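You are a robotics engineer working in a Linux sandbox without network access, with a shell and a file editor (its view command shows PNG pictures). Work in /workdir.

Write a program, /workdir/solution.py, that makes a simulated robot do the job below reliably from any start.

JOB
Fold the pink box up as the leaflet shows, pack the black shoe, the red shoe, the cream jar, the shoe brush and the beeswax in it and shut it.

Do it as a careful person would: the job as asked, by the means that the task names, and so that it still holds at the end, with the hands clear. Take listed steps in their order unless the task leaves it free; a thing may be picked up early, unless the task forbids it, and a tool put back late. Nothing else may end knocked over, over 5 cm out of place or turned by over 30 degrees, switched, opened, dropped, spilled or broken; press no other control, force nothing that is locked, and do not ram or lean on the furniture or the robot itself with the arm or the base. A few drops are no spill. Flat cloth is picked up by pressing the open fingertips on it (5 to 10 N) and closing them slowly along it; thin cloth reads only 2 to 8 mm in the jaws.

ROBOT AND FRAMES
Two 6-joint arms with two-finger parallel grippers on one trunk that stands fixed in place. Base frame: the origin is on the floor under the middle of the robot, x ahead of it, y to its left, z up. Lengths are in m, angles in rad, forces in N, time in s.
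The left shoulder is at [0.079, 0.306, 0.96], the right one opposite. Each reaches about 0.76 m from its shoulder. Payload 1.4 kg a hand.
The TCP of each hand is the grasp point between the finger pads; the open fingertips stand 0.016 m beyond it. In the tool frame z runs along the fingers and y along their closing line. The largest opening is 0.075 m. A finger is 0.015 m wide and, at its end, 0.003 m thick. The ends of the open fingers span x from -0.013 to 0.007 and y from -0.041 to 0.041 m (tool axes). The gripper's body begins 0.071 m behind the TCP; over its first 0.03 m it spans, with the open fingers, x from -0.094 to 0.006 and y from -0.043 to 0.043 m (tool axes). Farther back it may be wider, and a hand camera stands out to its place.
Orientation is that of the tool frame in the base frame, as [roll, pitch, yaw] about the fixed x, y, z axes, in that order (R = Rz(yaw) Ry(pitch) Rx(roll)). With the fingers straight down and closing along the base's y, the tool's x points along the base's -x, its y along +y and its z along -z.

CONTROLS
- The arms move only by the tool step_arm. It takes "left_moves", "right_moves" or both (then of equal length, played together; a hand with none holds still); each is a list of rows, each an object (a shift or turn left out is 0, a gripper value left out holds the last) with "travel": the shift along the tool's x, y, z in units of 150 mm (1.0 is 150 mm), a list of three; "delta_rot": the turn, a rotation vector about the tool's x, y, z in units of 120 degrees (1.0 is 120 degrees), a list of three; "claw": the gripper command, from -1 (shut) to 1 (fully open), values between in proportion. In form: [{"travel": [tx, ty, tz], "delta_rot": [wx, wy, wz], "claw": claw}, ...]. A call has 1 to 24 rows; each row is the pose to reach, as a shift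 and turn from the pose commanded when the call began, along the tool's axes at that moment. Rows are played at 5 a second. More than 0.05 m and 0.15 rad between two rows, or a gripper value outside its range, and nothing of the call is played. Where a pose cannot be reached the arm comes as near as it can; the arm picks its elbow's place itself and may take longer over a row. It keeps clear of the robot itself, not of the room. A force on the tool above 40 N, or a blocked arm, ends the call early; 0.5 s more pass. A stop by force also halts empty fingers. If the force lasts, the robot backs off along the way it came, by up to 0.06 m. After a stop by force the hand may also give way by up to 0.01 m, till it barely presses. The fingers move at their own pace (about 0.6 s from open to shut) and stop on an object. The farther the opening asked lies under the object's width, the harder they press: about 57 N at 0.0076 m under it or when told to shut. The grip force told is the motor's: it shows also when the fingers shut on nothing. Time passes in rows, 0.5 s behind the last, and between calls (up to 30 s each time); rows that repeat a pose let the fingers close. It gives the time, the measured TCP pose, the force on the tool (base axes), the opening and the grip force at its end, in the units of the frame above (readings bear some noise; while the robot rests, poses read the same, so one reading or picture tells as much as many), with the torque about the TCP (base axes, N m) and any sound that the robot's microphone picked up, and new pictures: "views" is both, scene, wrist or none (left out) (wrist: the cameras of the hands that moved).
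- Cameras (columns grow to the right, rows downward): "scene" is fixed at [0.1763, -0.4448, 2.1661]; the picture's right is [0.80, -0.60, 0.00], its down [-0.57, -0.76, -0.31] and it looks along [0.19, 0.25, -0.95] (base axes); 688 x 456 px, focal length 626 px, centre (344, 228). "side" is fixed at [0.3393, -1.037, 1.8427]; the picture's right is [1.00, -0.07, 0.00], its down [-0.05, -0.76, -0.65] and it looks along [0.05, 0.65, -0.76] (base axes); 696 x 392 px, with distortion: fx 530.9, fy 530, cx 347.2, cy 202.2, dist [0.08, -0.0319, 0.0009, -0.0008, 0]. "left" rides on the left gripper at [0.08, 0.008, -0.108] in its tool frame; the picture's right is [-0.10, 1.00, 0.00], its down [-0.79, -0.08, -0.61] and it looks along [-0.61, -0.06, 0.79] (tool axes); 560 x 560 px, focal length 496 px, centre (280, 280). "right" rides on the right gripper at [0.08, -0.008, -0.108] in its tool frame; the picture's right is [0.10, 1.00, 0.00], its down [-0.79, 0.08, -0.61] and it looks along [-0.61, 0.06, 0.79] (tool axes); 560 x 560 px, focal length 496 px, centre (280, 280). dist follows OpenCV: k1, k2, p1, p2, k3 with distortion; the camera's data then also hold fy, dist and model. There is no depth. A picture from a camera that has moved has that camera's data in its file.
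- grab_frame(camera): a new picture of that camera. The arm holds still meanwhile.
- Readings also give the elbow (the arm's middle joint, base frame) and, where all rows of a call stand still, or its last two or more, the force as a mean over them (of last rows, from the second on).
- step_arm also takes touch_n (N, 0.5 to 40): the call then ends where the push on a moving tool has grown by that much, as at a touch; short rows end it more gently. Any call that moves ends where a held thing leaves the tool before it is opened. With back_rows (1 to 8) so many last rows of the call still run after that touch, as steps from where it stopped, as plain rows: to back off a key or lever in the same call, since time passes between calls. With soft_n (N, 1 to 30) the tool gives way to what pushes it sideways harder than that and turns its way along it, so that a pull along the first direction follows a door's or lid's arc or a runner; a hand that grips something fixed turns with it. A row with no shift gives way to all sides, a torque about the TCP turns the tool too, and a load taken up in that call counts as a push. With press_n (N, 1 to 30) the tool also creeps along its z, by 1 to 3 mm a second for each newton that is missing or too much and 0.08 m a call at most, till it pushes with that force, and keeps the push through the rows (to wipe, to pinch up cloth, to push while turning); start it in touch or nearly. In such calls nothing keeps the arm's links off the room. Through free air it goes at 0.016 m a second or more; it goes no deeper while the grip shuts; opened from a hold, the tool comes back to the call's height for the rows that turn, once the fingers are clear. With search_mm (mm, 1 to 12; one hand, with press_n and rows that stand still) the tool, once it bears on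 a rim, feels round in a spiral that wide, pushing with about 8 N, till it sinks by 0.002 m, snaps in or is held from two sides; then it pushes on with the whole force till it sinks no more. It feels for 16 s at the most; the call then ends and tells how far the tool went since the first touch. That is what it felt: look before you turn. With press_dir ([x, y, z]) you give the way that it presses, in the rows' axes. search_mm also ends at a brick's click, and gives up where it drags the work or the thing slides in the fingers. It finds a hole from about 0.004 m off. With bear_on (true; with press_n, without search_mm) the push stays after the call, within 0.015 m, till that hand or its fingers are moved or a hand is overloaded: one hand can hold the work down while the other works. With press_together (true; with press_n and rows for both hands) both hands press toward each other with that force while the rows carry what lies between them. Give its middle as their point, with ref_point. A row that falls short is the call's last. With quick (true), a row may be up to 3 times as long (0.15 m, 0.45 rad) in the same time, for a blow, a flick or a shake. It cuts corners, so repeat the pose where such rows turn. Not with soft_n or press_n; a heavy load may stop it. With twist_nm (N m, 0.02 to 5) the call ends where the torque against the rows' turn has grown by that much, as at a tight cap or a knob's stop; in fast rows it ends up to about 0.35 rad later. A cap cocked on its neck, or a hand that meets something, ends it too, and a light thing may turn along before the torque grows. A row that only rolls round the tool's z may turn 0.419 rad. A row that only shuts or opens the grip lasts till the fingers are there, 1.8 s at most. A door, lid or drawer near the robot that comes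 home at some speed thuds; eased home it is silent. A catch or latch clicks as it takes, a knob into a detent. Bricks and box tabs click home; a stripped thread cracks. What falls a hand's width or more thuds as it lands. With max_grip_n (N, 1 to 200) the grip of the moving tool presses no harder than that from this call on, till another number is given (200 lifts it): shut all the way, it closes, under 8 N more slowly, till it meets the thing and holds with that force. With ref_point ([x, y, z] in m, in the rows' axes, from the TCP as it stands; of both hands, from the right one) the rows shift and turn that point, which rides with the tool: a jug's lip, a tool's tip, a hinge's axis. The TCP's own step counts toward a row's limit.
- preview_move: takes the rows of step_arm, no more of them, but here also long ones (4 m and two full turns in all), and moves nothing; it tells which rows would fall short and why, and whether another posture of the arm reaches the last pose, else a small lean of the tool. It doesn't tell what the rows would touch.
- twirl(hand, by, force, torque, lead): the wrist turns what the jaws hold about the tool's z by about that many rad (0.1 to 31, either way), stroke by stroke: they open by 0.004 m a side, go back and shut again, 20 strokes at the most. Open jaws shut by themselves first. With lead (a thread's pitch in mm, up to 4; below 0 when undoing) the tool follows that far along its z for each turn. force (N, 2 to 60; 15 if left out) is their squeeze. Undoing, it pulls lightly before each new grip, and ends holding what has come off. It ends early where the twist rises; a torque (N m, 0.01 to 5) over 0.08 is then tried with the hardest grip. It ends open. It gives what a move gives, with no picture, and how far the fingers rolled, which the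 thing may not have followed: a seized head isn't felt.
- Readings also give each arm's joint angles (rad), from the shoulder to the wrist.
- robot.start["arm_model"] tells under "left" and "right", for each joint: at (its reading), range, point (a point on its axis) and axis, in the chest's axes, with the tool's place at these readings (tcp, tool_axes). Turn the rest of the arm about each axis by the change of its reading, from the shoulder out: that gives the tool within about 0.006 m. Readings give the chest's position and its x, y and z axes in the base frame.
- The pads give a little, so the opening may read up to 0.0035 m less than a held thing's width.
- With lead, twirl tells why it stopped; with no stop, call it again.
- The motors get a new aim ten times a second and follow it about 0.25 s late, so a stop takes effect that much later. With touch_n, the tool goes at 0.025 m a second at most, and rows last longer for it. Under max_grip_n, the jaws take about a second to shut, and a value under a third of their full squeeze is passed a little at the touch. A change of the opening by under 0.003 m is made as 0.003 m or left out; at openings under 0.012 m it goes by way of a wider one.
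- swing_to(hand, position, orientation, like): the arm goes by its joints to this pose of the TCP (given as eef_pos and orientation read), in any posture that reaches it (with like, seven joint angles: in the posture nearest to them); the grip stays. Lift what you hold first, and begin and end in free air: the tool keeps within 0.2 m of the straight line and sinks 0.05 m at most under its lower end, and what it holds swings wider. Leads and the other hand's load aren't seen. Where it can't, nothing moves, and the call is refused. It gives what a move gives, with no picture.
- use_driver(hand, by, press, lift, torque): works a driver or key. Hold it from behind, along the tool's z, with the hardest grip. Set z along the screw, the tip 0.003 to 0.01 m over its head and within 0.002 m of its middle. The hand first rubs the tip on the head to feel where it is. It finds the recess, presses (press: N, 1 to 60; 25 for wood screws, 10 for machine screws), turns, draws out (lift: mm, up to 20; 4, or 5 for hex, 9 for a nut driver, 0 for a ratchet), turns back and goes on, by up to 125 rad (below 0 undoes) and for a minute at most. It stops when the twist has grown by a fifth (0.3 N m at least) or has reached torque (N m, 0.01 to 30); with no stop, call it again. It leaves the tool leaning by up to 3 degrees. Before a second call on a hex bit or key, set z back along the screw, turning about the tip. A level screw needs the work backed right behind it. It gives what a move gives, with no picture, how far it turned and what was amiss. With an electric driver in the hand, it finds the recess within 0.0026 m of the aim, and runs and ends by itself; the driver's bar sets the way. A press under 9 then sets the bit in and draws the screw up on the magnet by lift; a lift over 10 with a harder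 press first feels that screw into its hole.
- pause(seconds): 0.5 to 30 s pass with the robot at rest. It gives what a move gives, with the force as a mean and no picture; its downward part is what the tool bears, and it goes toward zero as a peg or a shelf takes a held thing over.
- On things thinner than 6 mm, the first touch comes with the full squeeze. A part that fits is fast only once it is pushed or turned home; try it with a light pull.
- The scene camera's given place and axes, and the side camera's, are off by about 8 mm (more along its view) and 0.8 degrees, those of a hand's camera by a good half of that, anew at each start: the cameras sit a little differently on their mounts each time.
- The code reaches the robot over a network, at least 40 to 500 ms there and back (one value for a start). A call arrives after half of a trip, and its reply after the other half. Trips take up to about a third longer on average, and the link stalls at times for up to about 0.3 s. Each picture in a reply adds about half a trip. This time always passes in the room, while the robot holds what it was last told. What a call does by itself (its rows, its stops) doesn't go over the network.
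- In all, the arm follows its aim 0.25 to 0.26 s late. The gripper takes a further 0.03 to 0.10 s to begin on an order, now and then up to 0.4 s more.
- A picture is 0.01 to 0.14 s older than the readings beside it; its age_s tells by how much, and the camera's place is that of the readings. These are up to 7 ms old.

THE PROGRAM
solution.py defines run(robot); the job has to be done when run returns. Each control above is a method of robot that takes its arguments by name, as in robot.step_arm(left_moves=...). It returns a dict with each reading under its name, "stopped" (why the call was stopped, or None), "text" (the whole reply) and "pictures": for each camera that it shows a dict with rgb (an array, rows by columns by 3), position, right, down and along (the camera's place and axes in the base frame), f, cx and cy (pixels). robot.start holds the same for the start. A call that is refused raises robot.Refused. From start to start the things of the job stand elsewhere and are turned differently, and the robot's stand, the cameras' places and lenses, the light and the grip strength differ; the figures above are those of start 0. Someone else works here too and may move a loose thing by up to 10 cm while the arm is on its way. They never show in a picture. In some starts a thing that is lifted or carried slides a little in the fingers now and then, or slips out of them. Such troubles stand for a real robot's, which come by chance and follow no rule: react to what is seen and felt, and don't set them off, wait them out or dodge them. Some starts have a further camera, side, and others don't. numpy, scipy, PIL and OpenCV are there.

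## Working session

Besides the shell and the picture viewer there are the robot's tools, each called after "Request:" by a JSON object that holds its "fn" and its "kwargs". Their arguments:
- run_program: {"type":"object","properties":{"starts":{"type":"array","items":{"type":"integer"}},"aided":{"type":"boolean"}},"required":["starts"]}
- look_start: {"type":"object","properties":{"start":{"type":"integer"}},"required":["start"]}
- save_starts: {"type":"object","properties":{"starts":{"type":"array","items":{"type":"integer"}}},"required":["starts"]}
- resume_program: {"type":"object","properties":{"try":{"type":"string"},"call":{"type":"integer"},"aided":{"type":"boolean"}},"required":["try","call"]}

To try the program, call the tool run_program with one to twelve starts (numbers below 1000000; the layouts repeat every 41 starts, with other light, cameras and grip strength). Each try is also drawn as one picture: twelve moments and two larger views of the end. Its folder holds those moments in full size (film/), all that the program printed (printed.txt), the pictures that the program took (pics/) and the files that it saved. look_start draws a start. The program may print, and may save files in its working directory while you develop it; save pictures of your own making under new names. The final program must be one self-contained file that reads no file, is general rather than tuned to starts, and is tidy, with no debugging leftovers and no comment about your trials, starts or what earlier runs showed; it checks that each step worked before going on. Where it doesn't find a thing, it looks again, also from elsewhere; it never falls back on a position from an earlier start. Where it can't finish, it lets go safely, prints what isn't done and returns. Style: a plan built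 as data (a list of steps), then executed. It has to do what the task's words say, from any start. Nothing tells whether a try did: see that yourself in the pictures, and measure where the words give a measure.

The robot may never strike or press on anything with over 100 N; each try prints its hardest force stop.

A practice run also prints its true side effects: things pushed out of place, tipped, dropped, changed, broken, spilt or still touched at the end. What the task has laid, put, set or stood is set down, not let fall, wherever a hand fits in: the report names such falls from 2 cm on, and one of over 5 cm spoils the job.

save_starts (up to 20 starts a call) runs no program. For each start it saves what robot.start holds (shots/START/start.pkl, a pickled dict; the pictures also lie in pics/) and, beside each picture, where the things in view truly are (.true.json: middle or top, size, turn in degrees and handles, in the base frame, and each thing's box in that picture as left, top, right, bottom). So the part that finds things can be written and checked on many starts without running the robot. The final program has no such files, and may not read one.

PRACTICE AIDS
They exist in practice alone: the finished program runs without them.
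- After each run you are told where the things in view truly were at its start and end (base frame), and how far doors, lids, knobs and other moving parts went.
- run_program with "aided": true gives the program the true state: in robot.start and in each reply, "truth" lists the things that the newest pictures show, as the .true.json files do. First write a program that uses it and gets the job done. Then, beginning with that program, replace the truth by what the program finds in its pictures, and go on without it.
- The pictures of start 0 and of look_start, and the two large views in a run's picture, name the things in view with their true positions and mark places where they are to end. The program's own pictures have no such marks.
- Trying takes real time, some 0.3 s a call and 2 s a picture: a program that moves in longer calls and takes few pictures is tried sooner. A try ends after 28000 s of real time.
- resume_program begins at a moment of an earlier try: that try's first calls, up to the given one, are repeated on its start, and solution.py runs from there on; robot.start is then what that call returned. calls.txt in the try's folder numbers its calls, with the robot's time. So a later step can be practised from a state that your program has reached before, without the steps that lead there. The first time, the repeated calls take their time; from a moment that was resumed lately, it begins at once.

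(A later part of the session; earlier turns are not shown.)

View /workdir/v/a.png

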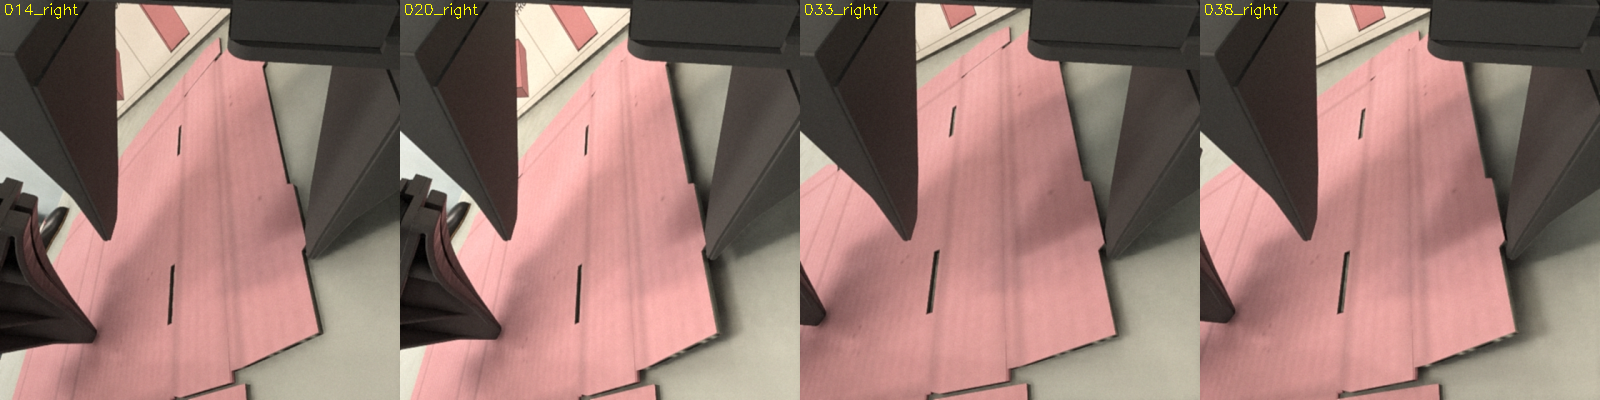

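```bash
cd /workdir
cat > e1.py <<'E'
def run(robot):
    b=Bot(robot); o,B=b.boxframe()
    def at(x,y,z,R,fy=0):
        o,B=b.boxframe(); return o+B@np.array([x,y,z])/1000-R@[0,fy,0.016], R
    RL=B@Rx(-25)@Rz(-80)@DOWN
    b.swing('left',*at(-10,50,120,RL)); b.go('left',(None,None,-1),(None,),(None,))
    b.go('left',at(-10,50,25,RL))
    b.go('left',at(-10,50,-18,RL),step=0.008); b.show('press',['left'])
    RR=B@Ry(-22)@Rz(90)@DOWN; y=-45
    b.swing('right',*at(-180,y,90,RR)); b.go('right',at(-180,y,25,RR)+(-1,),(None,),(None,)); b.look('scene')
    b.go('right',at(-180,y,-6,RR),step=0.006); b.show('touch',['right'])
    z0=(b.pose('right')[0]+b.pose('right')[1][:,2]*0.016)[2]*1000-740
    b.go('right',at(-150,y,z0-3,RR),step=0.005); b.show('push',['right'])
    b.go('right',at(-150,y,z0+20,RR),step=0.003); b.show('lift',['right'])
    b.go('right',at(-145,y,z0+30,RR),step=0.003); b.show('lift',['right'])
    b.look('right')
    b.go('right',at(-175,y,z0+30,RR),step=0.005); b.show('free',['right'])
    b.go('right',at(-175,y,z0+8,RR),step=0.005)
    b.go('right',at(-150,y,z0+12,RR),step=0.005); b.show('in',['right'])
    for x,z in ((-135,22),(-123,26),(-112,28),(-102,28),(-95,22)):
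        b.go('right',at(x,y,z0+z,RR),step=0.005); b.show('push',['right'])
        b.go('right',at(-160,y,z0+22,RR),step=0.01); b.show('free',['right'])
    b.look('right')
    for i in range(2): b.take(robot.pause(seconds=15)); b.show('wait',[])
    b.go('right',at(-110,y,z0+28,RR),at(-98,y,z0+22,RR),at(-92,y,z0+5,RR),step=0.005); b.show('push',['right'])
    b.look('right')
    b.go('right',at(-110,y,z0+28,RR),at(-160,y,z0+28,RR),step=0.01); b.show('free',['right'])
    for i in range(2): b.take(robot.pause(seconds=15)); b.show('wait',[])
    b.look('right')
E
./mk.sh e1.py; python3 dry.py 33
```

```text
dry ok 34
```

Request:
{"fn": "run_program", "kwargs": {"starts": [33], "aided": true}}

```text
start 33: the program ran to its end; ended at 112 s after 34 calls; force stops 0; side effects: sample box is still touched; picture: runs/013_start33/film.png
truly, at the start (base frame, m): pink box middle [0.447, -0.043, 0.741], turned 13.0 degrees; black shoe middle [0.555, 0.322, 0.755], turned -141.0 degrees; pink box inside top [0.447, -0.042, 0.743], turned 13.0 degrees; red shoe middle [0.456, 0.328, 0.755], turned 173.0 degrees; cream jar middle [0.322, -0.305, 0.755], turned 114.0 degrees; shoe brush middle [0.536, -0.432, 0.753], turned 179.0 degrees; beeswax middle [0.476, -0.337, 0.751], turned 172.0 degrees; orange last forepart middle [0.376, -0.495, 0.767], turned -90.0 degrees; red last forepart middle [0.377, -0.58, 0.767], turned -90.0 degrees; pink box left lid wing middle [0.278, 0.099, 0.741], turned to 0.0 degrees (shut 90.0, open 0.0); pink box left back ear middle [0.288, 0.011, 0.741], turned to 0.0 degrees (shut 90.0, open 0.0); green last forepart middle [0.376, -0.665, 0.767], turned -90.0 degrees; pink box lid middle [0.407, 0.126, 0.741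], turned to -0.0 degrees (shut 90.0, open 0.0); pink box left side middle [0.309, -0.076, 0.741], turned to 0.0 degrees (shut 90.0, open 0.0); pink box back wall middle [0.426, 0.044, 0.741], turned to -0.0 degrees (shut 90.0, open 0.0); pink box lid flap middle [0.389, 0.205, 0.741], turned to 0.0 degrees (shut 90.0, open 0.0)
truly, at the end (base frame, m): pink box middle [0.452, -0.048, 0.741], turned 13.0 degrees; black shoe middle [0.555, 0.322, 0.755], turned -141.0 degrees; pink box inside top [0.451, -0.046, 0.743], turned 13.0 degrees; red shoe middle [0.456, 0.328, 0.755], turned 173.0 degrees; cream jar middle [0.322, -0.305, 0.755], turned 114.0 degrees; shoe brush middle [0.536, -0.432, 0.753], turned 179.0 degrees; beeswax middle [0.476, -0.337, 0.751], turned 172.0 degrees; pink box back wall middle [0.431, 0.04, 0.741], turned to 0.0 degrees (shut 90.0, open 0.0); pink box left front ear middle [0.334, -0.169, 0.742], turned to -0.0 degrees (shut 90.0, open 0.0); pink box left side middle [0.313, -0.08, 0.742], turned to 0.1 degrees (shut 90.0, open 0.0); pink box lid middle [0.412, 0.122, 0.742], turned to -0.0 degrees (shut 90.0, open 0.0); pink box left back ear middle [0.293, 0.007, 0.742], turned to 0.1 degrees (shut 90.0, open 0.0); pink box front wall middle [0.472, -0.135, 0.742], turned to -0.0 degrees (shut 90.0, open 0.0); pink box right back ear middle [0.569, 0.072, 0.742], turned to 0.1 degrees (shut 90.0, open 0.0); pink box right side middle [0.59, -0.015, 0.742], turned to 0.1 degrees (shut 90.0, open 0.0); pink box wall top middle [0.478, -0.158, 0.741], turned to -0.0 degrees (shut 90.0, open 0.0)
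truly, parts that move: pink box left lid wing turns from 90 (shut) to 0 (open) degrees: 0 at the start, 0 to 0 on the way, 0 at the end; pink box left back ear turns from 90 (shut) to 0 (open) degrees: 0 at the start, 0 to 0.1 on the way, 0.1 at the end; pink box lid turns from 90 (shut) to 0 (open) degrees: -0 at the start, -0.1 to -0 on the way, -0 at the end; pink box left side turns from 90 (shut) to 0 (open) degrees: 0 at the start, 0 to 0.1 on the way, 0.1 at the end; pink box back wall turns from 90 (shut) to 0 (open) degrees: -0 at the start, -0 to 0.1 on the way, 0 at the end; pink box lid flap turns from 90 (shut) to 0 (open) degrees: 0 at the start, 0 to 0 on the way, 0 at the end; pink box front wall turns from 90 (shut) to 0 (open) degrees: -0 at the start, -0 to -0 on the way, -0 at the end; pink box right back ear turns from 90 (shut) to 0 (open) degrees: 0 at the start, 0 to 0.1 on the way, 0.1 at the end
press t6 | l tip [-8.9 49.3 5.2] err [ 1.7 -1.9 23.2] F [-4. 5. 10.] g0.0 | box [ 0.448 -0.044 0.741] 13 t0  
touch t12 | r tip [-179.9 -43.5 3.5] err [0.6 0.5 9.5] F [-6. 1. 13.] g0.0 | box [ 0.449 -0.045 0.741] 13 t0  
push t14 | r tip [-178.2 -44.9 2.8] err [-26.8 0.2 2.7] F [-12. 3. 17.] g0.0 | box [ 0.449 -0.045 0.741] 13 t0  
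lift t16 | r tip [-153.2 -44.7 20.2] err [-3.1 0.2 -3.3] F [-0. -1. -1.] g0.0 | box [ 0.45 -0.045 0.741] 13 t0  
lift t17 | r tip [-147.4 -44.8 30.6] err [-2.3 0.1 -2.9] F [ 0. -0. -1.] g0.0 | box [ 0.45 -0.046 0.741] 13 t0  
free t19 | r tip [-174.6 -45. 30.9] err [ 0.6 0. -2.6] F [ 2. 0. -0.] g0.0 | box [ 0.45 -0.046 0.741] 13 t0  
in t22 | r tip [-150.4 -44.7 15.6] err [-0.5 0.3 0. ] F [-1. -1. -0.] g0.0 | box [ 0.45 -0.046 0.741] 13 t0  
push t24 | r tip [-136.8 -45.6 23.9] err [-1.8 -0.5 -1.7] F [ 0. 1. -3.] g0.0 | box [ 0.45 -0.046 0.741] 13 t0  
free t25 | r tip [-159.5 -46.6 25.1] err [ 0.6 -1.6 -0.4] F [ 3. 1. -1.] g0.0 | box [ 0.45 -0.046 0.741] 13 t0  
push t27 | r tip [-124.4 -45. 31.7] err [-0.5 -0.2 2.1] F [-2. -1. 1.] g0.0 | box [ 0.45 -0.046 0.741] 13 t0  
free t28 | r tip [-159.6 -45.6 23.5] err [ 0.6 -0.7 -2. ] F [ 1. 0. -1.] g0.0 | box [ 0.45 -0.046 0.741] 13 t0  
push t31 | r tip [-113.3 -44.7 32.7] err [-1.3 0.3 1.1] F [-0. 0. 2.] g0.0 | box [ 0.45 -0.046 0.741] 13 t0  
free t33 | r tip [-159.8 -45.7 23.7] err [ 0.3 -0.7 -1.8] F [ 3. 1. -2.] g0.0 | box [ 0.45 -0.046 0.741] 13 t0  
push t36 | r tip [-102.7 -44. 32.3] err [-0.8 0.9 0.7] F [-3. -2. 1.] g0.0 | box [ 0.45 -0.046 0.741] 13 t0  
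free t37 | r tip [-158.9 -46.5 23.8] err [ 1.2 -1.5 -1.7] F [ 1. 0. -0.] g0.0 | box [ 0.45 -0.046 0.741] 13 t0  
push t41 | r tip [-94.3 -43.3 26.1] err [0.3 0.7 0.5] F [-2. -1. 0.] g0.0 | box [ 0.45 -0.046 0.741] 13 t0  
free t43 | r tip [-159.6 -44.9 23.5] err [ 0.5 0.1 -2. ] F [ 2. 1. -1.] g0.0 | box [ 0.45 -0.046 0.741] 13 t0  
wait t58 | box [ 0.451 -0.047 0.741] 13 t0  
wait t74 | box [ 0.451 -0.047 0.741] 13 t0  
push t78 | r tip [-93.2 -45.9 9.3] err [-1.2 -0.9 0.7] F [-1. -0. 1.] g0.0 | box [ 0.451 -0.047 0.741] 13 t0  
free t80 | r tip [-160.5 -45.1 29.9] err [-0.4 -0.1 -1.6] F [ 2. 1. -1.] g0.0 | box [ 0.451 -0.047 0.741] 13 t0  
wait t96 | box [ 0.451 -0.047 0.741] 13 t0  
wait t111 | box [ 0.452 -0.048 0.741] 13 t0
```

```bash
cd /workdir; head -9 $(ls -d runs/* | tail -1)/printed.txt | cut -c1-130; python3 /workdir/mont.py last 4 400 'pics/*right.png@1:'
```

```text
press t6 | l tip [-8.9 49.3 5.2] err [ 1.7 -1.9 23.2] F [-4. 5. 10.] g0.0 | box [ 0.448 -0.044 0.741] 13 t0  
touch t12 | r tip [-179.9 -43.5 3.5] err [0.6 0.5 9.5] F [-6. 1. 13.] g0.0 | box [ 0.449 -0.045 0.741] 13 t0  
push t14 | r tip [-178.2 -44.9 2.8] err [-26.8 0.2 2.7] F [-12. 3. 17.] g0.0 | box [ 0.449 -0.045 0.741] 13 t0  
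lift t16 | r tip [-153.2 -44.7 20.2] err [-3.1 0.2 -3.3] F [-0. -1. -1.] g0.0 | box [ 0.45 -0.045 0.741] 13 t0  
lift t17 | r tip [-147.4 -44.8 30.6] err [-2.3 0.1 -2.9] F [ 0. -0. -1.] g0.0 | box [ 0.45 -0.046 0.741] 13 t0  
free t19 | r tip [-174.6 -45. 30.9] err [ 0.6 0. -2.6] F [ 2. 0. -0.] g0.0 | box [ 0.45 -0.046 0.741] 13 t0  
in t22 | r tip [-150.4 -44.7 15.6] err [-0.5 0.3 0. ] F [-1. -1. -0.] g0.0 | box [ 0.45 -0.046 0.741] 13 t0  
push t24 | r tip [-136.8 -45.6 23.9] err [-1.8 -0.5 -1.7] F [ 0. 1. -3.] g0.0 | box [ 0.45 -0.046 0.741] 13 t0  
free t25 | r tip [-159.5 -46.6 25.1] err [ 0.6 -1.6 -0.4] F [ 3. 1. -1.] g0.0 | box [ 0.45 -0.046 0.741] 13 t0  
/workdir/runs/013_start33 4
```

View /workdir/v/a.png

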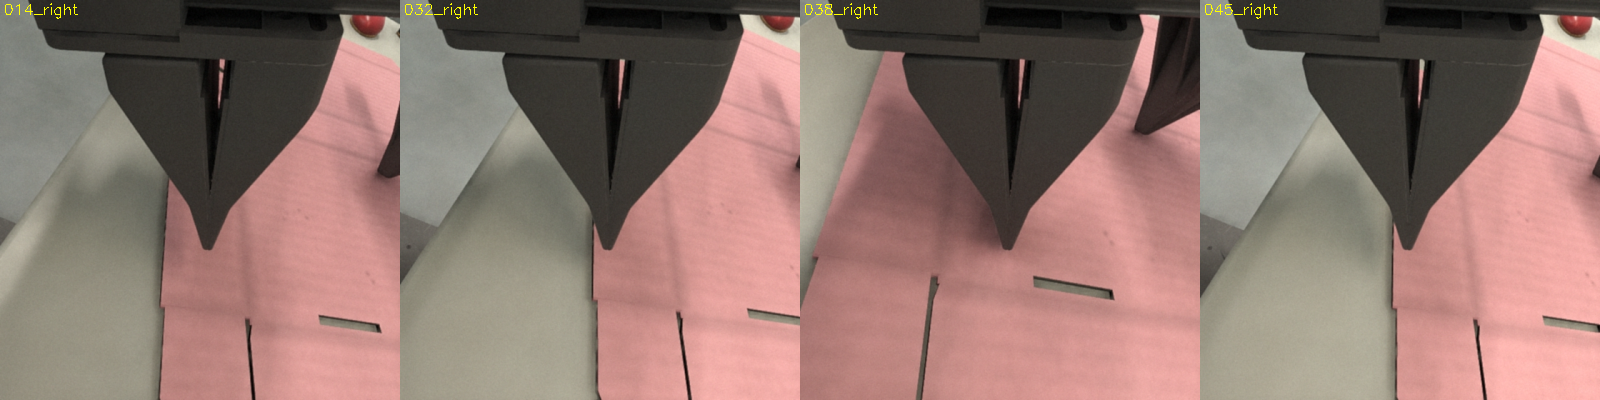

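```bash
cd /workdir
cat >> lib1.py <<'E'
LOG = []
_play = Bot.play
def _p(s, paths, **kw):
    r = _play(s, paths, **kw)
    for h in paths:
        LOG.append(dict(h=h, qc=ik(h, *s.cmd[h])[0], q=np.array(r[h+'_joint angles']), F=r[h+'_ft_force'], M=r[h+'_wrist_torque'], stop=r['stopped']))
    import pickle; pickle.dump(LOG, open('log.pkl', 'wb'))
    return r
Bot.play = _p
E
cat > e1.py <<'E'
def run(robot):
    b=Bot(robot); o,B=b.boxframe()
    def at(x,y,z,R,fy=0):
        o,B=b.boxframe(); return o+B@np.array([x,y,z])/1000-R@[0,fy,0.016], R
    RL=B@Rx(-25)@Rz(-80)@DOWN
    b.swing('left',*at(-10,50,120,RL)); b.go('left',(None,None,-1),(None,),(None,))
    b.go('left',at(-10,50,25,RL))
    b.go('left',at(-10,50,-18,RL),step=0.008)
    RR=B@Ry(-22)@Rz(90)@DOWN; y=-45
    b.swing('right',*at(-172,y,90,RR)); b.go('right',at(-172,y,25,RR)+(-1,),(None,),(None,)); b.look('scene')
    b.go('right',at(-172,y,-1,RR),step=0.006); b.show('touch',['right'])
    z0=(b.pose('right')[0]+b.pose('right')[1][:,2]*0.016)[2]*1000-740
    for x in (-172,-167,-162,-157,-153):
        b.go('right',at(x,y,z0+1,RR),step=0.005); b.show('push',['right'])
    b.look('right')
    b.go('right',at(-152,y,z0+20,RR),step=0.003); b.show('lift',['right'])
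    if b.T['pink box left side']['now']<3: return
    b.go('right',at(-145,y,z0+30,RR),step=0.003); b.show('lift',['right'])
    b.look('right')
    b.go('right',at(-175,y,z0+30,RR),step=0.005); b.show('free',[])
    b.go('right',at(-175,y,z0+6,RR),step=0.005)
    b.go('right',at(-150,y,z0+8,RR),step=0.005); b.show('in',['right'])
    for x,z in ((-135,22),(-123,26),(-112,28),(-102,28),(-95,22)):
        b.go('right',at(x,y,z0+z,RR),step=0.005); b.show('push',['right'])
        b.go('right',at(-160,y,z0+22,RR),step=0.01); b.show('free',[])
    b.look('right')
    for i in range(2): b.take(robot.pause(seconds=15)); b.show('wait',[])
    b.go('right',at(-110,y,z0+28,RR),at(-98,y,z0+22,RR),at(-92,y,z0+5,RR),step=0.005); b.show('push',['right'])
    b.look('right')
    b.go('right',at(-110,y,z0+28,RR),at(-160,y,z0+28,RR),step=0.01); b.show('free',[])
    for i in range(2): b.take(robot.pause(seconds=15)); b.show('wait',[])
    b.look('right')
E
./mk.sh e1.py; python3 dry.py 33
```

```text
dry ok 15
```

Request:
{"fn": "run_program", "kwargs": {"starts": [33], "aided": true}}

```text
start 33: the program ran to its end; ended at 18 s after 15 calls; force stops 0; side effects: sample box is still touched; picture: runs/014_start33/film.png
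truly, at the start (base frame, m): pink box middle [0.447, -0.043, 0.741], turned 13.0 degrees; black shoe middle [0.555, 0.322, 0.755], turned -141.0 degrees; pink box inside top [0.447, -0.042, 0.743], turned 13.0 degrees; red shoe middle [0.456, 0.328, 0.755], turned 173.0 degrees; cream jar middle [0.322, -0.305, 0.755], turned 114.0 degrees; shoe brush middle [0.536, -0.432, 0.753], turned 179.0 degrees; beeswax middle [0.476, -0.337, 0.751], turned 172.0 degrees; orange last forepart middle [0.376, -0.495, 0.767], turned -90.0 degrees; red last forepart middle [0.377, -0.58, 0.767], turned -90.0 degrees; pink box left lid wing middle [0.278, 0.099, 0.741], turned to 0.0 degrees (shut 90.0, open 0.0); pink box left back ear middle [0.288, 0.011, 0.741], turned to 0.0 degrees (shut 90.0, open 0.0); green last forepart middle [0.376, -0.665, 0.767], turned -90.0 degrees; pink box lid middle [0.407, 0.126, 0.741], turned to -0.0 degrees (shut 90.0, open 0.0); pink box left side middle [0.309, -0.076, 0.741], turned to 0.0 degrees (shut 90.0, open 0.0); pink box back wall middle [0.426, 0.044, 0.741], turned to -0.0 degrees (shut 90.0, open 0.0); pink box lid flap middle [0.389, 0.205, 0.741], turned to 0.0 degrees (shut 90.0, open 0.0)
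truly, at the end (base frame, m): pink box middle [0.45, -0.045, 0.741], turned 13.0 degrees; black shoe middle [0.555, 0.322, 0.755], turned -141.0 degrees; pink box inside top [0.449, -0.044, 0.743], turned 13.0 degrees; red shoe middle [0.456, 0.328, 0.755], turned 173.0 degrees; cream jar middle [0.322, -0.305, 0.755], turned 114.0 degrees; shoe brush middle [0.536, -0.432, 0.753], turned 179.0 degrees; beeswax middle [0.476, -0.337, 0.751], turned 172.0 degrees; pink box back wall middle [0.429, 0.042, 0.741], turned to 0.1 degrees (shut 90.0, open 0.0); pink box left side middle [0.311, -0.078, 0.741], turned to 0.0 degrees (shut 90.0, open 0.0); pink box left front ear middle [0.333, -0.167, 0.742], turned to 0.0 degrees (shut 90.0, open 0.0); pink box lid middle [0.409, 0.124, 0.742], turned to -0.1 degrees (shut 90.0, open 0.0); pink box left back ear middle [0.291, 0.008, 0.742], turned to 0.1 degrees (shut 90.0, open 0.0); pink box front wall middle [0.47, -0.133, 0.742], turned to -0.0 degrees (shut 90.0, open 0.0); pink box right back ear middle [0.567, 0.074, 0.742], turned to 0.1 degrees (shut 90.0, open 0.0); pink box right side middle [0.588, -0.012, 0.742], turned to 0.0 degrees (shut 90.0, open 0.0); pink box wall top middle [0.476, -0.156, 0.742], turned to -0.0 degrees (shut 90.0, open 0.0)
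truly, parts that move: pink box left lid wing turns from 90 (shut) to 0 (open) degrees: 0 at the start, 0 to 0 on the way, 0 at the end; pink box left back ear turns from 90 (shut) to 0 (open) degrees: 0 at the start, 0 to 0.1 on the way, 0.1 at the end; pink box lid turns from 90 (shut) to 0 (open) degrees: -0 at the start, -0.1 to -0 on the way, -0.1 at the end; pink box left side turns from 90 (shut) to 0 (open) degrees: 0 at the start, 0 to 0 on the way, 0 at the end; pink box back wall turns from 90 (shut) to 0 (open) degrees: -0 at the start, -0 to 0.1 on the way, 0.1 at the end; pink box lid flap turns from 90 (shut) to 0 (open) degrees: 0 at the start, 0 to 0 on the way, 0 at the end; pink box front wall turns from 90 (shut) to 0 (open) degrees: -0 at the start, -0 to -0 on the way, -0 at the end; pink box right back ear turns from 90 (shut) to 0 (open) degrees: 0 at the start, 0 to 0.1 on the way, 0.1 at the end
touch t11 | r tip [-171.8 -45. 3.8] err [0.2 0. 4.8] F [-2. -1. 6.] g0.0 | box [ 0.448 -0.045 0.741] 13 t0  
push t12 | r tip [-172.2 -45.8 4.2] err [-0.2 -0.8 -0.6] F [ 1. -0. -1.] g0.0 | box [ 0.449 -0.045 0.741] 13 t0  
push t13 | r tip [-168.9 -46.8 5.5] err [-1.9 -1.8 0.7] F [-1. -0. 1.] g0.0 | box [ 0.449 -0.045 0.741] 13 t0  
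push t14 | r tip [-162.4 -45.1 5.9] err [-0.5 -0.2 1.1] F [-2. -0. 2.] g0.0 | box [ 0.449 -0.045 0.741] 13 t0  
push t15 | r tip [-158.7 -45.1 5.9] err [-1.8 -0.1 1.1] F [-1. -0. -0.] g0.0 | box [ 0.449 -0.045 0.741] 13 t0  
push t16 | r tip [-159.2 -45.5 5.5] err [-5.1 -0.7 0.8] F [-4. -1. 4.] g0.0 | box [ 0.449 -0.045 0.741] 13 t0  
lift t18 | r tip [-153.5 -44.2 21.1] err [-1.7 -0.1 -2.6] F [-1. -1. -2.] g0.0 | box [ 0.45 -0.045 0.741] 13 t0
```

```bash
cd /workdir; python3 - <<'E'
s=open('e1.py').read()
s=s.replace("RR=B@Ry(-22)@Rz(90)@DOWN; y=-45","RR=B@Ry(-12)@Rz(90)@DOWN; y=-45; at0=at; at=lambda x,y,z,R: at0(x,y,z,R,0.0375)")
s=s.replace("+(-1,),(None,),(None,)); b.look('scene')","); b.look('scene')").replace("at(-10,50","at(20,50")
s=s.replace("at(-172,y,-1,RR)","at(-172,y,-2,RR)").replace("z0=(b.pose('right')[0]+b.pose('right')[1][:,2]*0.016)[2]*1000-740","z0=(b.pose('right')[0]+b.pose('right')[1]@[0,0.0375,0.016])[2]*1000-740; print(z0)")
s=s.replace("(-172,-167,-162,-157,-153)","(-172,-165,-159,-153)").replace("at(x,y,z0+1,RR)","at(x,y,z0-1.5,RR)")
open('e1.py','w').write(s)
E
./mk.sh e1.py; python3 dry.py 33
```

```text
dry ok 14
```

Request:
{"fn": "run_program", "kwargs": {"starts": [33], "aided": true}}

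```text
start 33: the program ran to its end; ended at 17 s after 14 calls; force stops 0; side effects: sample box is still touched; picture: runs/015_start33/film.png
truly, at the start (base frame, m): pink box middle [0.447, -0.043, 0.741], turned 13.0 degrees; black shoe middle [0.555, 0.322, 0.755], turned -141.0 degrees; pink box inside top [0.447, -0.042, 0.743], turned 13.0 degrees; red shoe middle [0.456, 0.328, 0.755], turned 173.0 degrees; cream jar middle [0.322, -0.305, 0.755], turned 114.0 degrees; shoe brush middle [0.536, -0.432, 0.753], turned 179.0 degrees; beeswax middle [0.476, -0.337, 0.751], turned 172.0 degrees; orange last forepart middle [0.376, -0.495, 0.767], turned -90.0 degrees; red last forepart middle [0.377, -0.58, 0.767], turned -90.0 degrees; pink box left lid wing middle [0.278, 0.099, 0.741], turned to 0.0 degrees (shut 90.0, open 0.0); pink box left back ear middle [0.288, 0.011, 0.741], turned to 0.0 degrees (shut 90.0, open 0.0); green last forepart middle [0.376, -0.665, 0.767], turned -90.0 degrees; pink box lid middle [0.407, 0.126, 0.741], turned to -0.0 degrees (shut 90.0, open 0.0); pink box left side middle [0.309, -0.076, 0.741], turned to 0.0 degrees (shut 90.0, open 0.0); pink box back wall middle [0.426, 0.044, 0.741], turned to -0.0 degrees (shut 90.0, open 0.0); pink box lid flap middle [0.389, 0.205, 0.741], turned to 0.0 degrees (shut 90.0, open 0.0)
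truly, at the end (base frame, m): pink box middle [0.448, -0.044, 0.741], turned 13.0 degrees; black shoe middle [0.555, 0.322, 0.755], turned -141.0 degrees; pink box inside top [0.448, -0.042, 0.743], turned 13.0 degrees; red shoe middle [0.456, 0.328, 0.755], turned 173.0 degrees; cream jar middle [0.322, -0.305, 0.755], turned 114.0 degrees; shoe brush middle [0.536, -0.432, 0.753], turned 179.0 degrees; beeswax middle [0.476, -0.337, 0.751], turned 172.0 degrees; pink box back wall middle [0.427, 0.043, 0.741], turned to 0.0 degrees (shut 90.0, open 0.0); pink box left front ear middle [0.331, -0.166, 0.742], turned to -0.0 degrees (shut 90.0, open 0.0); pink box left side middle [0.31, -0.077, 0.742], turned to 0.2 degrees (shut 90.0, open 0.0); pink box lid middle [0.408, 0.125, 0.742], turned to -0.0 degrees (shut 90.0, open 0.0); pink box right back ear middle [0.566, 0.075, 0.742], turned to 0.0 degrees (shut 90.0, open 0.0); pink box right side middle [0.586, -0.012, 0.742], turned to 0.0 degrees (shut 90.0, open 0.0); pink box front wall middle [0.469, -0.132, 0.742], turned to -0.0 degrees (shut 90.0, open 0.0); pink box left back ear middle [0.29, 0.01, 0.742], turned to 0.0 degrees (shut 90.0, open 0.0); pink box wall top middle [0.474, -0.155, 0.742], turned to -0.0 degrees (shut 90.0, open 0.0)
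truly, parts that move: pink box left lid wing turns from 90 (shut) to 0 (open) degrees: 0 at the start, 0 to 0 on the way, 0 at the end; pink box left back ear turns from 90 (shut) to 0 (open) degrees: 0 at the start, 0 to 0 on the way, 0 at the end; pink box lid turns from 90 (shut) to 0 (open) degrees: -0 at the start, -0 to -0 on the way, -0 at the end; pink box left side turns from 90 (shut) to 0 (open) degrees: 0 at the start, 0 to 0.2 on the way, 0.2 at the end; pink box back wall turns from 90 (shut) to 0 (open) degrees: -0 at the start, -0 to -0 on the way, 0 at the end; pink box lid flap turns from 90 (shut) to 0 (open) degrees: 0 at the start, 0 to 0 on the way, 0 at the end; pink box right back ear turns from 90 (shut) to 0 (open) degrees: 0 at the start, 0 to 0 on the way, 0 at the end; pink box right side turns from 90 (shut) to 0 (open) degrees: 0 at the start, 0 to 0 on the way, 0 at the end
touch t11 | r tip [-135.5 -43.4 9.8] err [-0.2 1.5 4. ] F [ 1. -0. 4.] g75.0 | box [ 0.448 -0.044 0.741] 13 t0  
1.8481913371305154
push t12 | r tip [-135.2 -43.8 10.1] err [0. 1.2 1.9] F [ 0. -0. 1.] g75.0 | box [ 0.448 -0.044 0.741] 13 t0  
push t13 | r tip [-133.6 -44.8 9.8] err [-5.1 0.2 1.7] F [-2. -1. 0.] g75.0 | box [ 0.448 -0.044 0.741] 13 t0  
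push t14 | r tip [-132.3 -45.1 8.4] err [-9.6 -0. 0.3] F [-4. 0. 2.] g75.0 | box [ 0.448 -0.044 0.741] 13 t0  
push t15 | r tip [-124.8 -45.7 9. ] err [-7.2 -0.9 0.9] F [-2. -0. 2.] g75.0 | box [ 0.448 -0.044 0.741] 13 t0  
lift t17 | r tip [-119.4 -44.5 25.7] err [-3.9 0.4 -3.9] F [-1. -1. -2.] g75.0 | box [ 0.448 -0.044 0.741] 13 t0
```

```bash
cd /workdir; sed -i 's/(-172,-165,-159,-153)/(-160,-152,-146,-140)/; s/at(-152,y,z0+20,RR)/at(-138,y,z0+20,RR)/; s/at(-145,y,z0+30,RR)/at(-136,y,z0+30,RR)/' e1.py; ./mk.sh e1.py
```

```text
(no output)
```

Request:
{"fn": "run_program", "kwargs": {"starts": [33], "aided": true}}

```text
start 33: the program ran to its end; ended at 18 s after 14 calls; force stops 0; side effects: sample box is still touched; picture: runs/016_start33/film.png
truly, at the start (base frame, m): pink box middle [0.447, -0.043, 0.741], turned 13.0 degrees; black shoe middle [0.555, 0.322, 0.755], turned -141.0 degrees; pink box inside top [0.447, -0.042, 0.743], turned 13.0 degrees; red shoe middle [0.456, 0.328, 0.755], turned 173.0 degrees; cream jar middle [0.322, -0.305, 0.755], turned 114.0 degrees; shoe brush middle [0.536, -0.432, 0.753], turned 179.0 degrees; beeswax middle [0.476, -0.337, 0.751], turned 172.0 degrees; orange last forepart middle [0.376, -0.495, 0.767], turned -90.0 degrees; red last forepart middle [0.377, -0.58, 0.767], turned -90.0 degrees; pink box left lid wing middle [0.278, 0.099, 0.741], turned to 0.0 degrees (shut 90.0, open 0.0); pink box left back ear middle [0.288, 0.011, 0.741], turned to 0.0 degrees (shut 90.0, open 0.0); green last forepart middle [0.376, -0.665, 0.767], turned -90.0 degrees; pink box lid middle [0.407, 0.126, 0.741], turned to -0.0 degrees (shut 90.0, open 0.0); pink box left side middle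 [0.309, -0.076, 0.741], turned to 0.0 degrees (shut 90.0, open 0.0); pink box back wall middle [0.426, 0.044, 0.741], turned to -0.0 degrees (shut 90.0, open 0.0); pink box lid flap middle [0.389, 0.205, 0.741], turned to 0.0 degrees (shut 90.0, open 0.0)
truly, at the end (base frame, m): pink box middle [0.457, -0.048, 0.741], turned 15.0 degrees; black shoe middle [0.555, 0.322, 0.755], turned -141.0 degrees; pink box inside top [0.457, -0.047, 0.743], turned 15.0 degrees; red shoe middle [0.456, 0.328, 0.755], turned 173.0 degrees; cream jar middle [0.322, -0.305, 0.755], turned 114.0 degrees; shoe brush middle [0.536, -0.432, 0.753], turned 179.0 degrees; beeswax middle [0.476, -0.337, 0.751], turned 172.0 degrees; pink box back wall middle [0.434, 0.038, 0.741], turned to 0.0 degrees (shut 90.0, open 0.0); pink box left side middle [0.32, -0.085, 0.742], turned to 0.0 degrees (shut 90.0, open 0.0); pink box left front ear middle [0.344, -0.173, 0.742], turned to 0.0 degrees (shut 90.0, open 0.0); pink box lid middle [0.412, 0.12, 0.742], turned to -0.0 degrees (shut 90.0, open 0.0); pink box right back ear middle [0.571, 0.075, 0.742], turned to 0.1 degrees (shut 90.0, open 0.0); pink box front wall middle [0.48, -0.135, 0.742], turned to 0.0 degrees (shut 90.0, open 0.0); pink box right side middle [0.594, -0.011, 0.742], turned to 0.1 degrees (shut 90.0, open 0.0); pink box left back ear middle [0.297, 0.001, 0.742], turned to 0.1 degrees (shut 90.0, open 0.0); pink box wall top middle [0.487, -0.158, 0.742], turned to -0.0 degrees (shut 90.0, open 0.0)
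truly, parts that move: pink box left lid wing turns from 90 (shut) to 0 (open) degrees: 0 at the start, 0 to 0 on the way, 0 at the end; pink box left back ear turns from 90 (shut) to 0 (open) degrees: 0 at the start, 0 to 0.1 on the way, 0.1 at the end; pink box lid turns from 90 (shut) to 0 (open) degrees: -0 at the start, -0 to -0 on the way, -0 at the end; pink box left side turns from 90 (shut) to 0 (open) degrees: 0 at the start, 0 to 0 on the way, 0 at the end; pink box back wall turns from 90 (shut) to 0 (open) degrees: -0 at the start, -0 to 0.1 on the way, 0 at the end; pink box lid flap turns from 90 (shut) to 0 (open) degrees: 0 at the start, 0 to 0 on the way, 0 at the end; pink box right back ear turns from 90 (shut) to 0 (open) degrees: 0 at the start, 0 to 0.1 on the way, 0.1 at the end; pink box right side turns from 90 (shut) to 0 (open) degrees: 0 at the start, 0 to 0.1 on the way, 0.1 at the end
touch t11 | r tip [-135.1 -42.6 9.7] err [0.2 2.3 3.9] F [-1. 0. 4.] g75.0 | box [ 0.448 -0.044 0.741] 13 t0  
1.815454853211918
push t12 | r tip [-132.8 -44.4 8.8] err [-9.1 0.6 0.7] F [-3. 0. 2.] g75.0 | box [ 0.448 -0.044 0.741] 13 t0  
push t13 | r tip [-123.2 -44.3 9.6] err [-7.6 0.7 1.5] F [-1. 0. 0.] g75.0 | box [ 0.449 -0.045 0.741] 13 t0  
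push t14 | r tip [-122.1 -41.9 8.6] err [-9.8 -0.2 0.5] F [-4. -0. 2.] g75.0 | box [ 0.45 -0.045 0.741] 14 t0  
push t15 | r tip [-120.9 -43.7 7.6] err [-13.5 -0.9 -0.4] F [-3. 1. 3.] g75.0 | box [ 0.455 -0.047 0.741] 14 t0  
lift t18 | r tip [-108.3 -40.5 25.6] err [-3.4 1.5 -4. ] F [ 0. -0. -2.] g75.0 | box [ 0.457 -0.048 0.741] 15 t0
```

```bash
cd /workdir; cat >> lib0.py <<'E'
JI = [0, 1, 3, 4, 5, 6]
def jac(hand, q):
    p, R = fk(hand, q); J = np.zeros((6, 6))
    for k, j in enumerate(JI):
        d = np.array(q, float); d[j] += 1e-6; p2, R2 = fk(hand, d)
        J[:3, k] = (p2-p)/1e-6; J[3:, k] = Rot.from_matrix(R2@R.T).as_rotvec()/1e-6
    return J
E
cat > k1.py <<'E'
from lib0 import *
import glob,pickle
X=[];Y=[]
for f in sorted(glob.glob('runs/*/log.pkl')):
    for l in pickle.load(open(f,'rb')):
        t=jac(l['h'],l['q']).T@np.r_[l['F'],l['M']]; e=(l['q']-l['qc'])[JI]; X.append(e); Y.append(t)
X=np.array(X);Y=np.array(Y)
for j in range(6):
    k=np.polyfit(X[:,j],Y[:,j],1); print(j,k,np.std(Y[:,j]-np.polyval(k,X[:,j])),np.std(X[:,j]))
print(np.c_[X*1000,Y][-8:].round(2))
E
python3 k1.py
```

```text
0 [27.1543  0.0801] 0.23276323228976195 0.0035599309257696664
1 [67.779   0.3261] 0.3637876059299768 0.01367152188065459
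2 [29.032   0.2217] 0.44078154245501827 0.00857178233136003
3 [15.204   0.1427] 0.23189818122950545 0.01750558991506908
4 [ 5.458  -0.0499] 0.12054141269289104 0.005438610784356514
5 [8.2463 0.0387] 0.05349288383038567 0.004230661640404354
[[  3.39 -47.53 -13.58  52.12   4.45   4.69  -0.07  -2.96   0.05   1.24  -0.1    0.16]
 [ -1.97  -3.8   -5.01   0.15  -6.23   1.54  -0.12  -0.08   0.63   0.51   0.03   0.12]
 [  2.03 -13.19  -2.48  11.01  -6.23   2.54   0.15  -0.97  -0.23   0.28  -0.07   0.05]
 [ 10.79 -11.15  10.45  23.15  -6.69  14.1    0.34  -0.21   0.62   0.56  -0.14   0.17]
 [  8.28 -13.1    9.2   22.64  -9.44  12.45   0.28   0.2    0.44   0.24  -0.21   0.1 ]
 [  8.3  -10.71  10.42  28.94 -10.8   10.37   0.29   0.01   1.08   0.85  -0.17   0.15]
 [  7.7  -11.27  13.37  38.76 -13.69  11.5    0.6   -0.36   0.44   0.5   -0.3    0.12]
 [  1.53   5.04   8.51  -8.29 -10.95   4.14  -0.06   0.53   0.28  -0.03  -0.09   0.01]]
```

```bash
cd /workdir; cat > e3.py <<'E'
def run(robot):
    b=Bot(robot); rng=np.random.default_rng(0)
    for h,p,yaw in (('left',[0.33,0.12,0.756],-30),('right',[0.40,-0.24,0.756],10)):
        R=Rz(yaw)@DOWN; p=np.array(p)
        b.swing(h,p+[0,0,0.1],R); b.go(h,(p+[0,0,0.02],R,-1),(p,)); b.go(h,(p-[0,0,0.02],),step=0.005)
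        q0=np.array(b.r[h+'_joint angles']); J=jac(h,q0); K=np.array([80,80,80,20,10,10.])
        for i in range(22):
            fz=rng.uniform(10,24); F=np.array([rng.uniform(-.4,.4)*fz,rng.uniform(-.4,.4)*fz,-fz]); M=np.cross(R[:,2]*0.016,F)
            q=q0.copy(); q[JI]+=J.T@np.r_[F,M]/K
            b.go(h,fk(h,q),step=0.01)
            if i%4==0: print(F.round(1),b.r[h+'_ft_force'],((b.pose(h)[0]-p)*1000).round(1),b.r['stopped'])
        b.go(h,(p,R),(p+[0,0,0.1],))
E
./mk.sh e3.py; python3 dry.py 33
```

```text
dry ok 52
```

Request:
{"fn": "run_program", "kwargs": {"starts": [33], "aided": true}}

```text
start 33: the program ran to its end; ended at 81 s after 52 calls; force stops 0; side effects: none; picture: runs/017_start33/film.png
truly, at the start (base frame, m): pink box middle [0.447, -0.043, 0.741], turned 13.0 degrees; black shoe middle [0.555, 0.322, 0.755], turned -141.0 degrees; pink box inside top [0.447, -0.042, 0.743], turned 13.0 degrees; red shoe middle [0.456, 0.328, 0.755], turned 173.0 degrees; cream jar middle [0.322, -0.305, 0.755], turned 114.0 degrees; shoe brush middle [0.536, -0.432, 0.753], turned 179.0 degrees; beeswax middle [0.476, -0.337, 0.751], turned 172.0 degrees; orange last forepart middle [0.376, -0.495, 0.767], turned -90.0 degrees; red last forepart middle [0.377, -0.58, 0.767], turned -90.0 degrees; pink box left lid wing middle [0.278, 0.099, 0.741], turned to 0.0 degrees (shut 90.0, open 0.0); pink box left back ear middle [0.288, 0.011, 0.741], turned to 0.0 degrees (shut 90.0, open 0.0); green last forepart middle [0.376, -0.665, 0.767], turned -90.0 degrees; pink box lid middle [0.407, 0.126, 0.741], turned to -0.0 degrees (shut 90.0, open 0.0); pink box left side middle [0.309, -0.076, 0.741], turned to 0.0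 degrees (shut 90.0, open 0.0); pink box back wall middle [0.426, 0.044, 0.741], turned to -0.0 degrees (shut 90.0, open 0.0); pink box lid flap middle [0.389, 0.205, 0.741], turned to 0.0 degrees (shut 90.0, open 0.0)
truly, at the end (base frame, m): pink box middle [0.447, -0.043, 0.742], turned 13.0 degrees; black shoe middle [0.555, 0.322, 0.755], turned -141.0 degrees; pink box inside top [0.446, -0.041, 0.743], turned 13.0 degrees; red shoe middle [0.456, 0.328, 0.755], turned 173.0 degrees; cream jar middle [0.322, -0.305, 0.755], turned 114.0 degrees; shoe brush middle [0.536, -0.432, 0.753], turned 179.0 degrees; beeswax middle [0.476, -0.337, 0.751], turned 172.0 degrees; pink box left lid wing middle [0.278, 0.1, 0.742], turned to 0.4 degrees (shut 90.0, open 0.0); pink box lid middle [0.407, 0.127, 0.741], turned to 0.1 degrees (shut 90.0, open 0.0); pink box inner wall middle [0.478, -0.176, 0.742], turned to -0.0 degrees (shut 90.0, open 0.0); pink box lid flap middle [0.389, 0.205, 0.742], turned to 0.3 degrees (shut 90.0, open 0.0); pink box left front ear middle [0.329, -0.164, 0.742], turned to 0.0 degrees (shut 90.0, open 0.0); pink box wall top middle [0.472, -0.153, 0.742], turned to -0.0 degrees (shut 90.0, open 0.0); pink box left back ear middle [0.288, 0.012, 0.742], turned to 0.0 degrees (shut 90.0, open 0.0); pink box back wall middle [0.426, 0.045, 0.742], turned to -0.1 degrees (shut 90.0, open 0.0); pink box front wall middle [0.467, -0.13, 0.742], turned to 0.0 degrees (shut 90.0, open 0.0)
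truly, parts that move: pink box left lid wing turns from 90 (shut) to 0 (open) degrees: 0 at the start, 0 to 0.4 on the way, 0.4 at the end; pink box left back ear turns from 90 (shut) to 0 (open) degrees: 0 at the start, 0 to 0 on the way, 0 at the end; pink box lid turns from 90 (shut) to 0 (open) degrees: -0 at the start, -0 to 0.1 on the way, 0.1 at the end; pink box left side turns from 90 (shut) to 0 (open) degrees: 0 at the start, 0 to 0.1 on the way, 0.1 at the end; pink box back wall turns from 90 (shut) to 0 (open) degrees: -0 at the start, -0.1 to -0 on the way, -0.1 at the end; pink box lid flap turns from 90 (shut) to 0 (open) degrees: 0 at the start, 0 to 0.3 on the way, 0.3 at the end; pink box right lid wing turns from 90 (shut) to 0 (open) degrees: 0 at the start, 0 to 0.3 on the way, 0.3 at the end; pink box right back ear turns from 90 (shut) to 0 (open) degrees: 0 at the start, 0 to 0 on the way, 0 at the end
[ -3.5  -6.9 -18.9] [3.3, 5.3, 15.8] [-1.6 -4.1  1.6] None
[ -8.2   4.  -22. ] [6.8, -4.1, 23.8] [-4.6  2.   0.2] None
[ -1.7   7.4 -18.6] [1.6, -6.0, 20.1] [-1.1  4.2  0. ] None
[  5.2   5.8 -16.8] [-3.3, -5.0, 13.0] [6.1 7.5 1.2] None
[  3.    2.6 -11.2] [1.9, -2.6, 9.5] [5.6 6.3 1.9] None
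[ -3.8  -5.1 -15.7] [3.4, 4.6, 13.3] [-1.3 -2.7  1.6] None
[  4.5  -1.4 -12.8] [-3.7, 0.5, 10.2] [ 1.5 -0.9 -1.5] None
[ -0.7   4.8 -23.3] [2.5, -3.8, 22.0] [-0.3  3.3 -2.5] None
[  8.6  -8.9 -23. ] [-5.8, 8.7, 15.5] [ 1.7 -3.5 -2. ] None
[  7.2  -4.  -21.2] [-0.7, 3.4, 17.6] [ 1.8 -1.7 -1.9] None
[  0.2   7.1 -20.6] [-0.9, -7.0, 17.2] [-0.4  4.3 -2.3] None
[ -4.9  -6.7 -22.4] [4.3, 5.6, 24.1] [-4.1 -2.5 -3.5] None
```

```bash
cd /workdir; sed -i "s/sorted(glob.glob('runs\/\*\/log.pkl'))/sorted(glob.glob('runs\/*\/log.pkl'))[-1:]/; /^print(np.c_/d" k1.py; python3 k1.py
```

```text
0 [85.3633 -0.0414] 0.29802193157073176 0.015154418041724828
1 [82.6101  0.2299] 0.5038738246155897 0.025545246448182884
2 [79.1226  0.0072] 0.6604393625223951 0.02087934652502606
3 [11.5094 -0.0275] 0.3570377828444698 0.04927376229794673
4 [10.0605 -0.0012] 0.10760940392929279 0.07162191154767644
5 [9.6143 0.0027] 0.043459787244787 0.017856542914574332
```

```bash
cd /workdir
cat >> lib0.py <<'E'
STIFF = np.array([80, 80, 80, 10, 10, 10.])
def loaded(hand, p, R, F, at):
    """command pose for TCP pose p,R while tool point `at` exerts force F"""
    q = ik(hand, p, R)[0]; F = np.array(F, float)
    q[JI] += jac(hand, q).T@np.r_[F, np.cross(R@at, F)]/STIFF
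    return fk(hand, q)
E
cat > e1.py <<'E'
def run(robot):
    b=Bot(robot); o,B=b.boxframe()
    def mk(h,R,pt):
        pt=np.array(pt)
        def at(x,y,z,F=(0,0,0)):
            o,B=b.boxframe(); return loaded(h,o+B@np.array([x,y,z])/1000-R@pt,R,B@F,pt)
        def tip():
            o,B=b.boxframe(); p,R_=b.pose(h); return B.T@(p+R_@pt-o)*1000
        return at,tip
    L,tl=mk('left',B@Rx(-25)@Rz(-80)@DOWN,[0,0,0.016])
    b.swing('left',*L(10,0,120)); b.go('left',(None,None,-1),(None,),(None,))
    b.go('left',L(10,0,25),L(10,0,5)); b.go('left',L(10,0,5,(0,0,-20)),step=0.008); b.show('hold',['left'])
    at,tip=mk('right',B@Ry(-20)@Rz(90)@DOWN,[0,0.0375,0.016]); y=-45
    def show(t): b.show(t+str(tip().round(1))+str((B.T@b.r['right_ft_force']).round(0)),[])
    b.swing('right',*at(-170,y,90)); b.go('right',at(-170,y,25)); b.look('scene')
    b.go('right',at(-168,y,2,(0,0,-3)),step=0.006); show('touch'); z0=tip()[2]
    b.go('right',at(-160,y,z0,(2,0,-1.5)),step=0.004); show('push')
    b.go('right',at(-160,y,z0,(7,0,-1.5)),step=0.004); show('push'); x0=tip()[0]
    b.look('right')
    for z,x in ((3,0),(8,1),(14,2),(20,5)):
        b.go('right',at(x0+x,y,z0+z,(7,0,2)),step=0.003); show('lift')
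    b.look('right')
    if b.T['pink box left side']['now']<3: return
    b.go('right',at(-175,y,z0+24),step=0.005); show('free')
    b.go('right',at(-175,y,z0+4),step=0.005)
    b.go('right',at(-150,y,z0+6),step=0.005); show('in')
    for x,z in ((-135,22),(-123,26),(-110,28),(-98,28),(-90,22)):
        b.go('right',at(x,y,z0+z,(2,0,0)),step=0.005); show('push')
        b.go('right',at(-160,y,z0+22),step=0.01); b.show('free',[])
    b.look('right')
    for i in range(2): b.take(robot.pause(seconds=15)); b.show('wait',[])
    b.go('right',at(-110,y,z0+28),at(-95,y,z0+22),at(-88,y,z0+5,(0,0,-3)),step=0.005); show('push')
    b.look('right')
    b.go('right',at(-110,y,z0+28),at(-160,y,z0+28),step=0.01); b.show('free',[])
    for i in range(2): b.take(robot.pause(seconds=15)); b.show('wait',[])
    b.look('right')
E
./mk.sh e1.py; python3 dry.py 33
```

```text
dry ok 16
```

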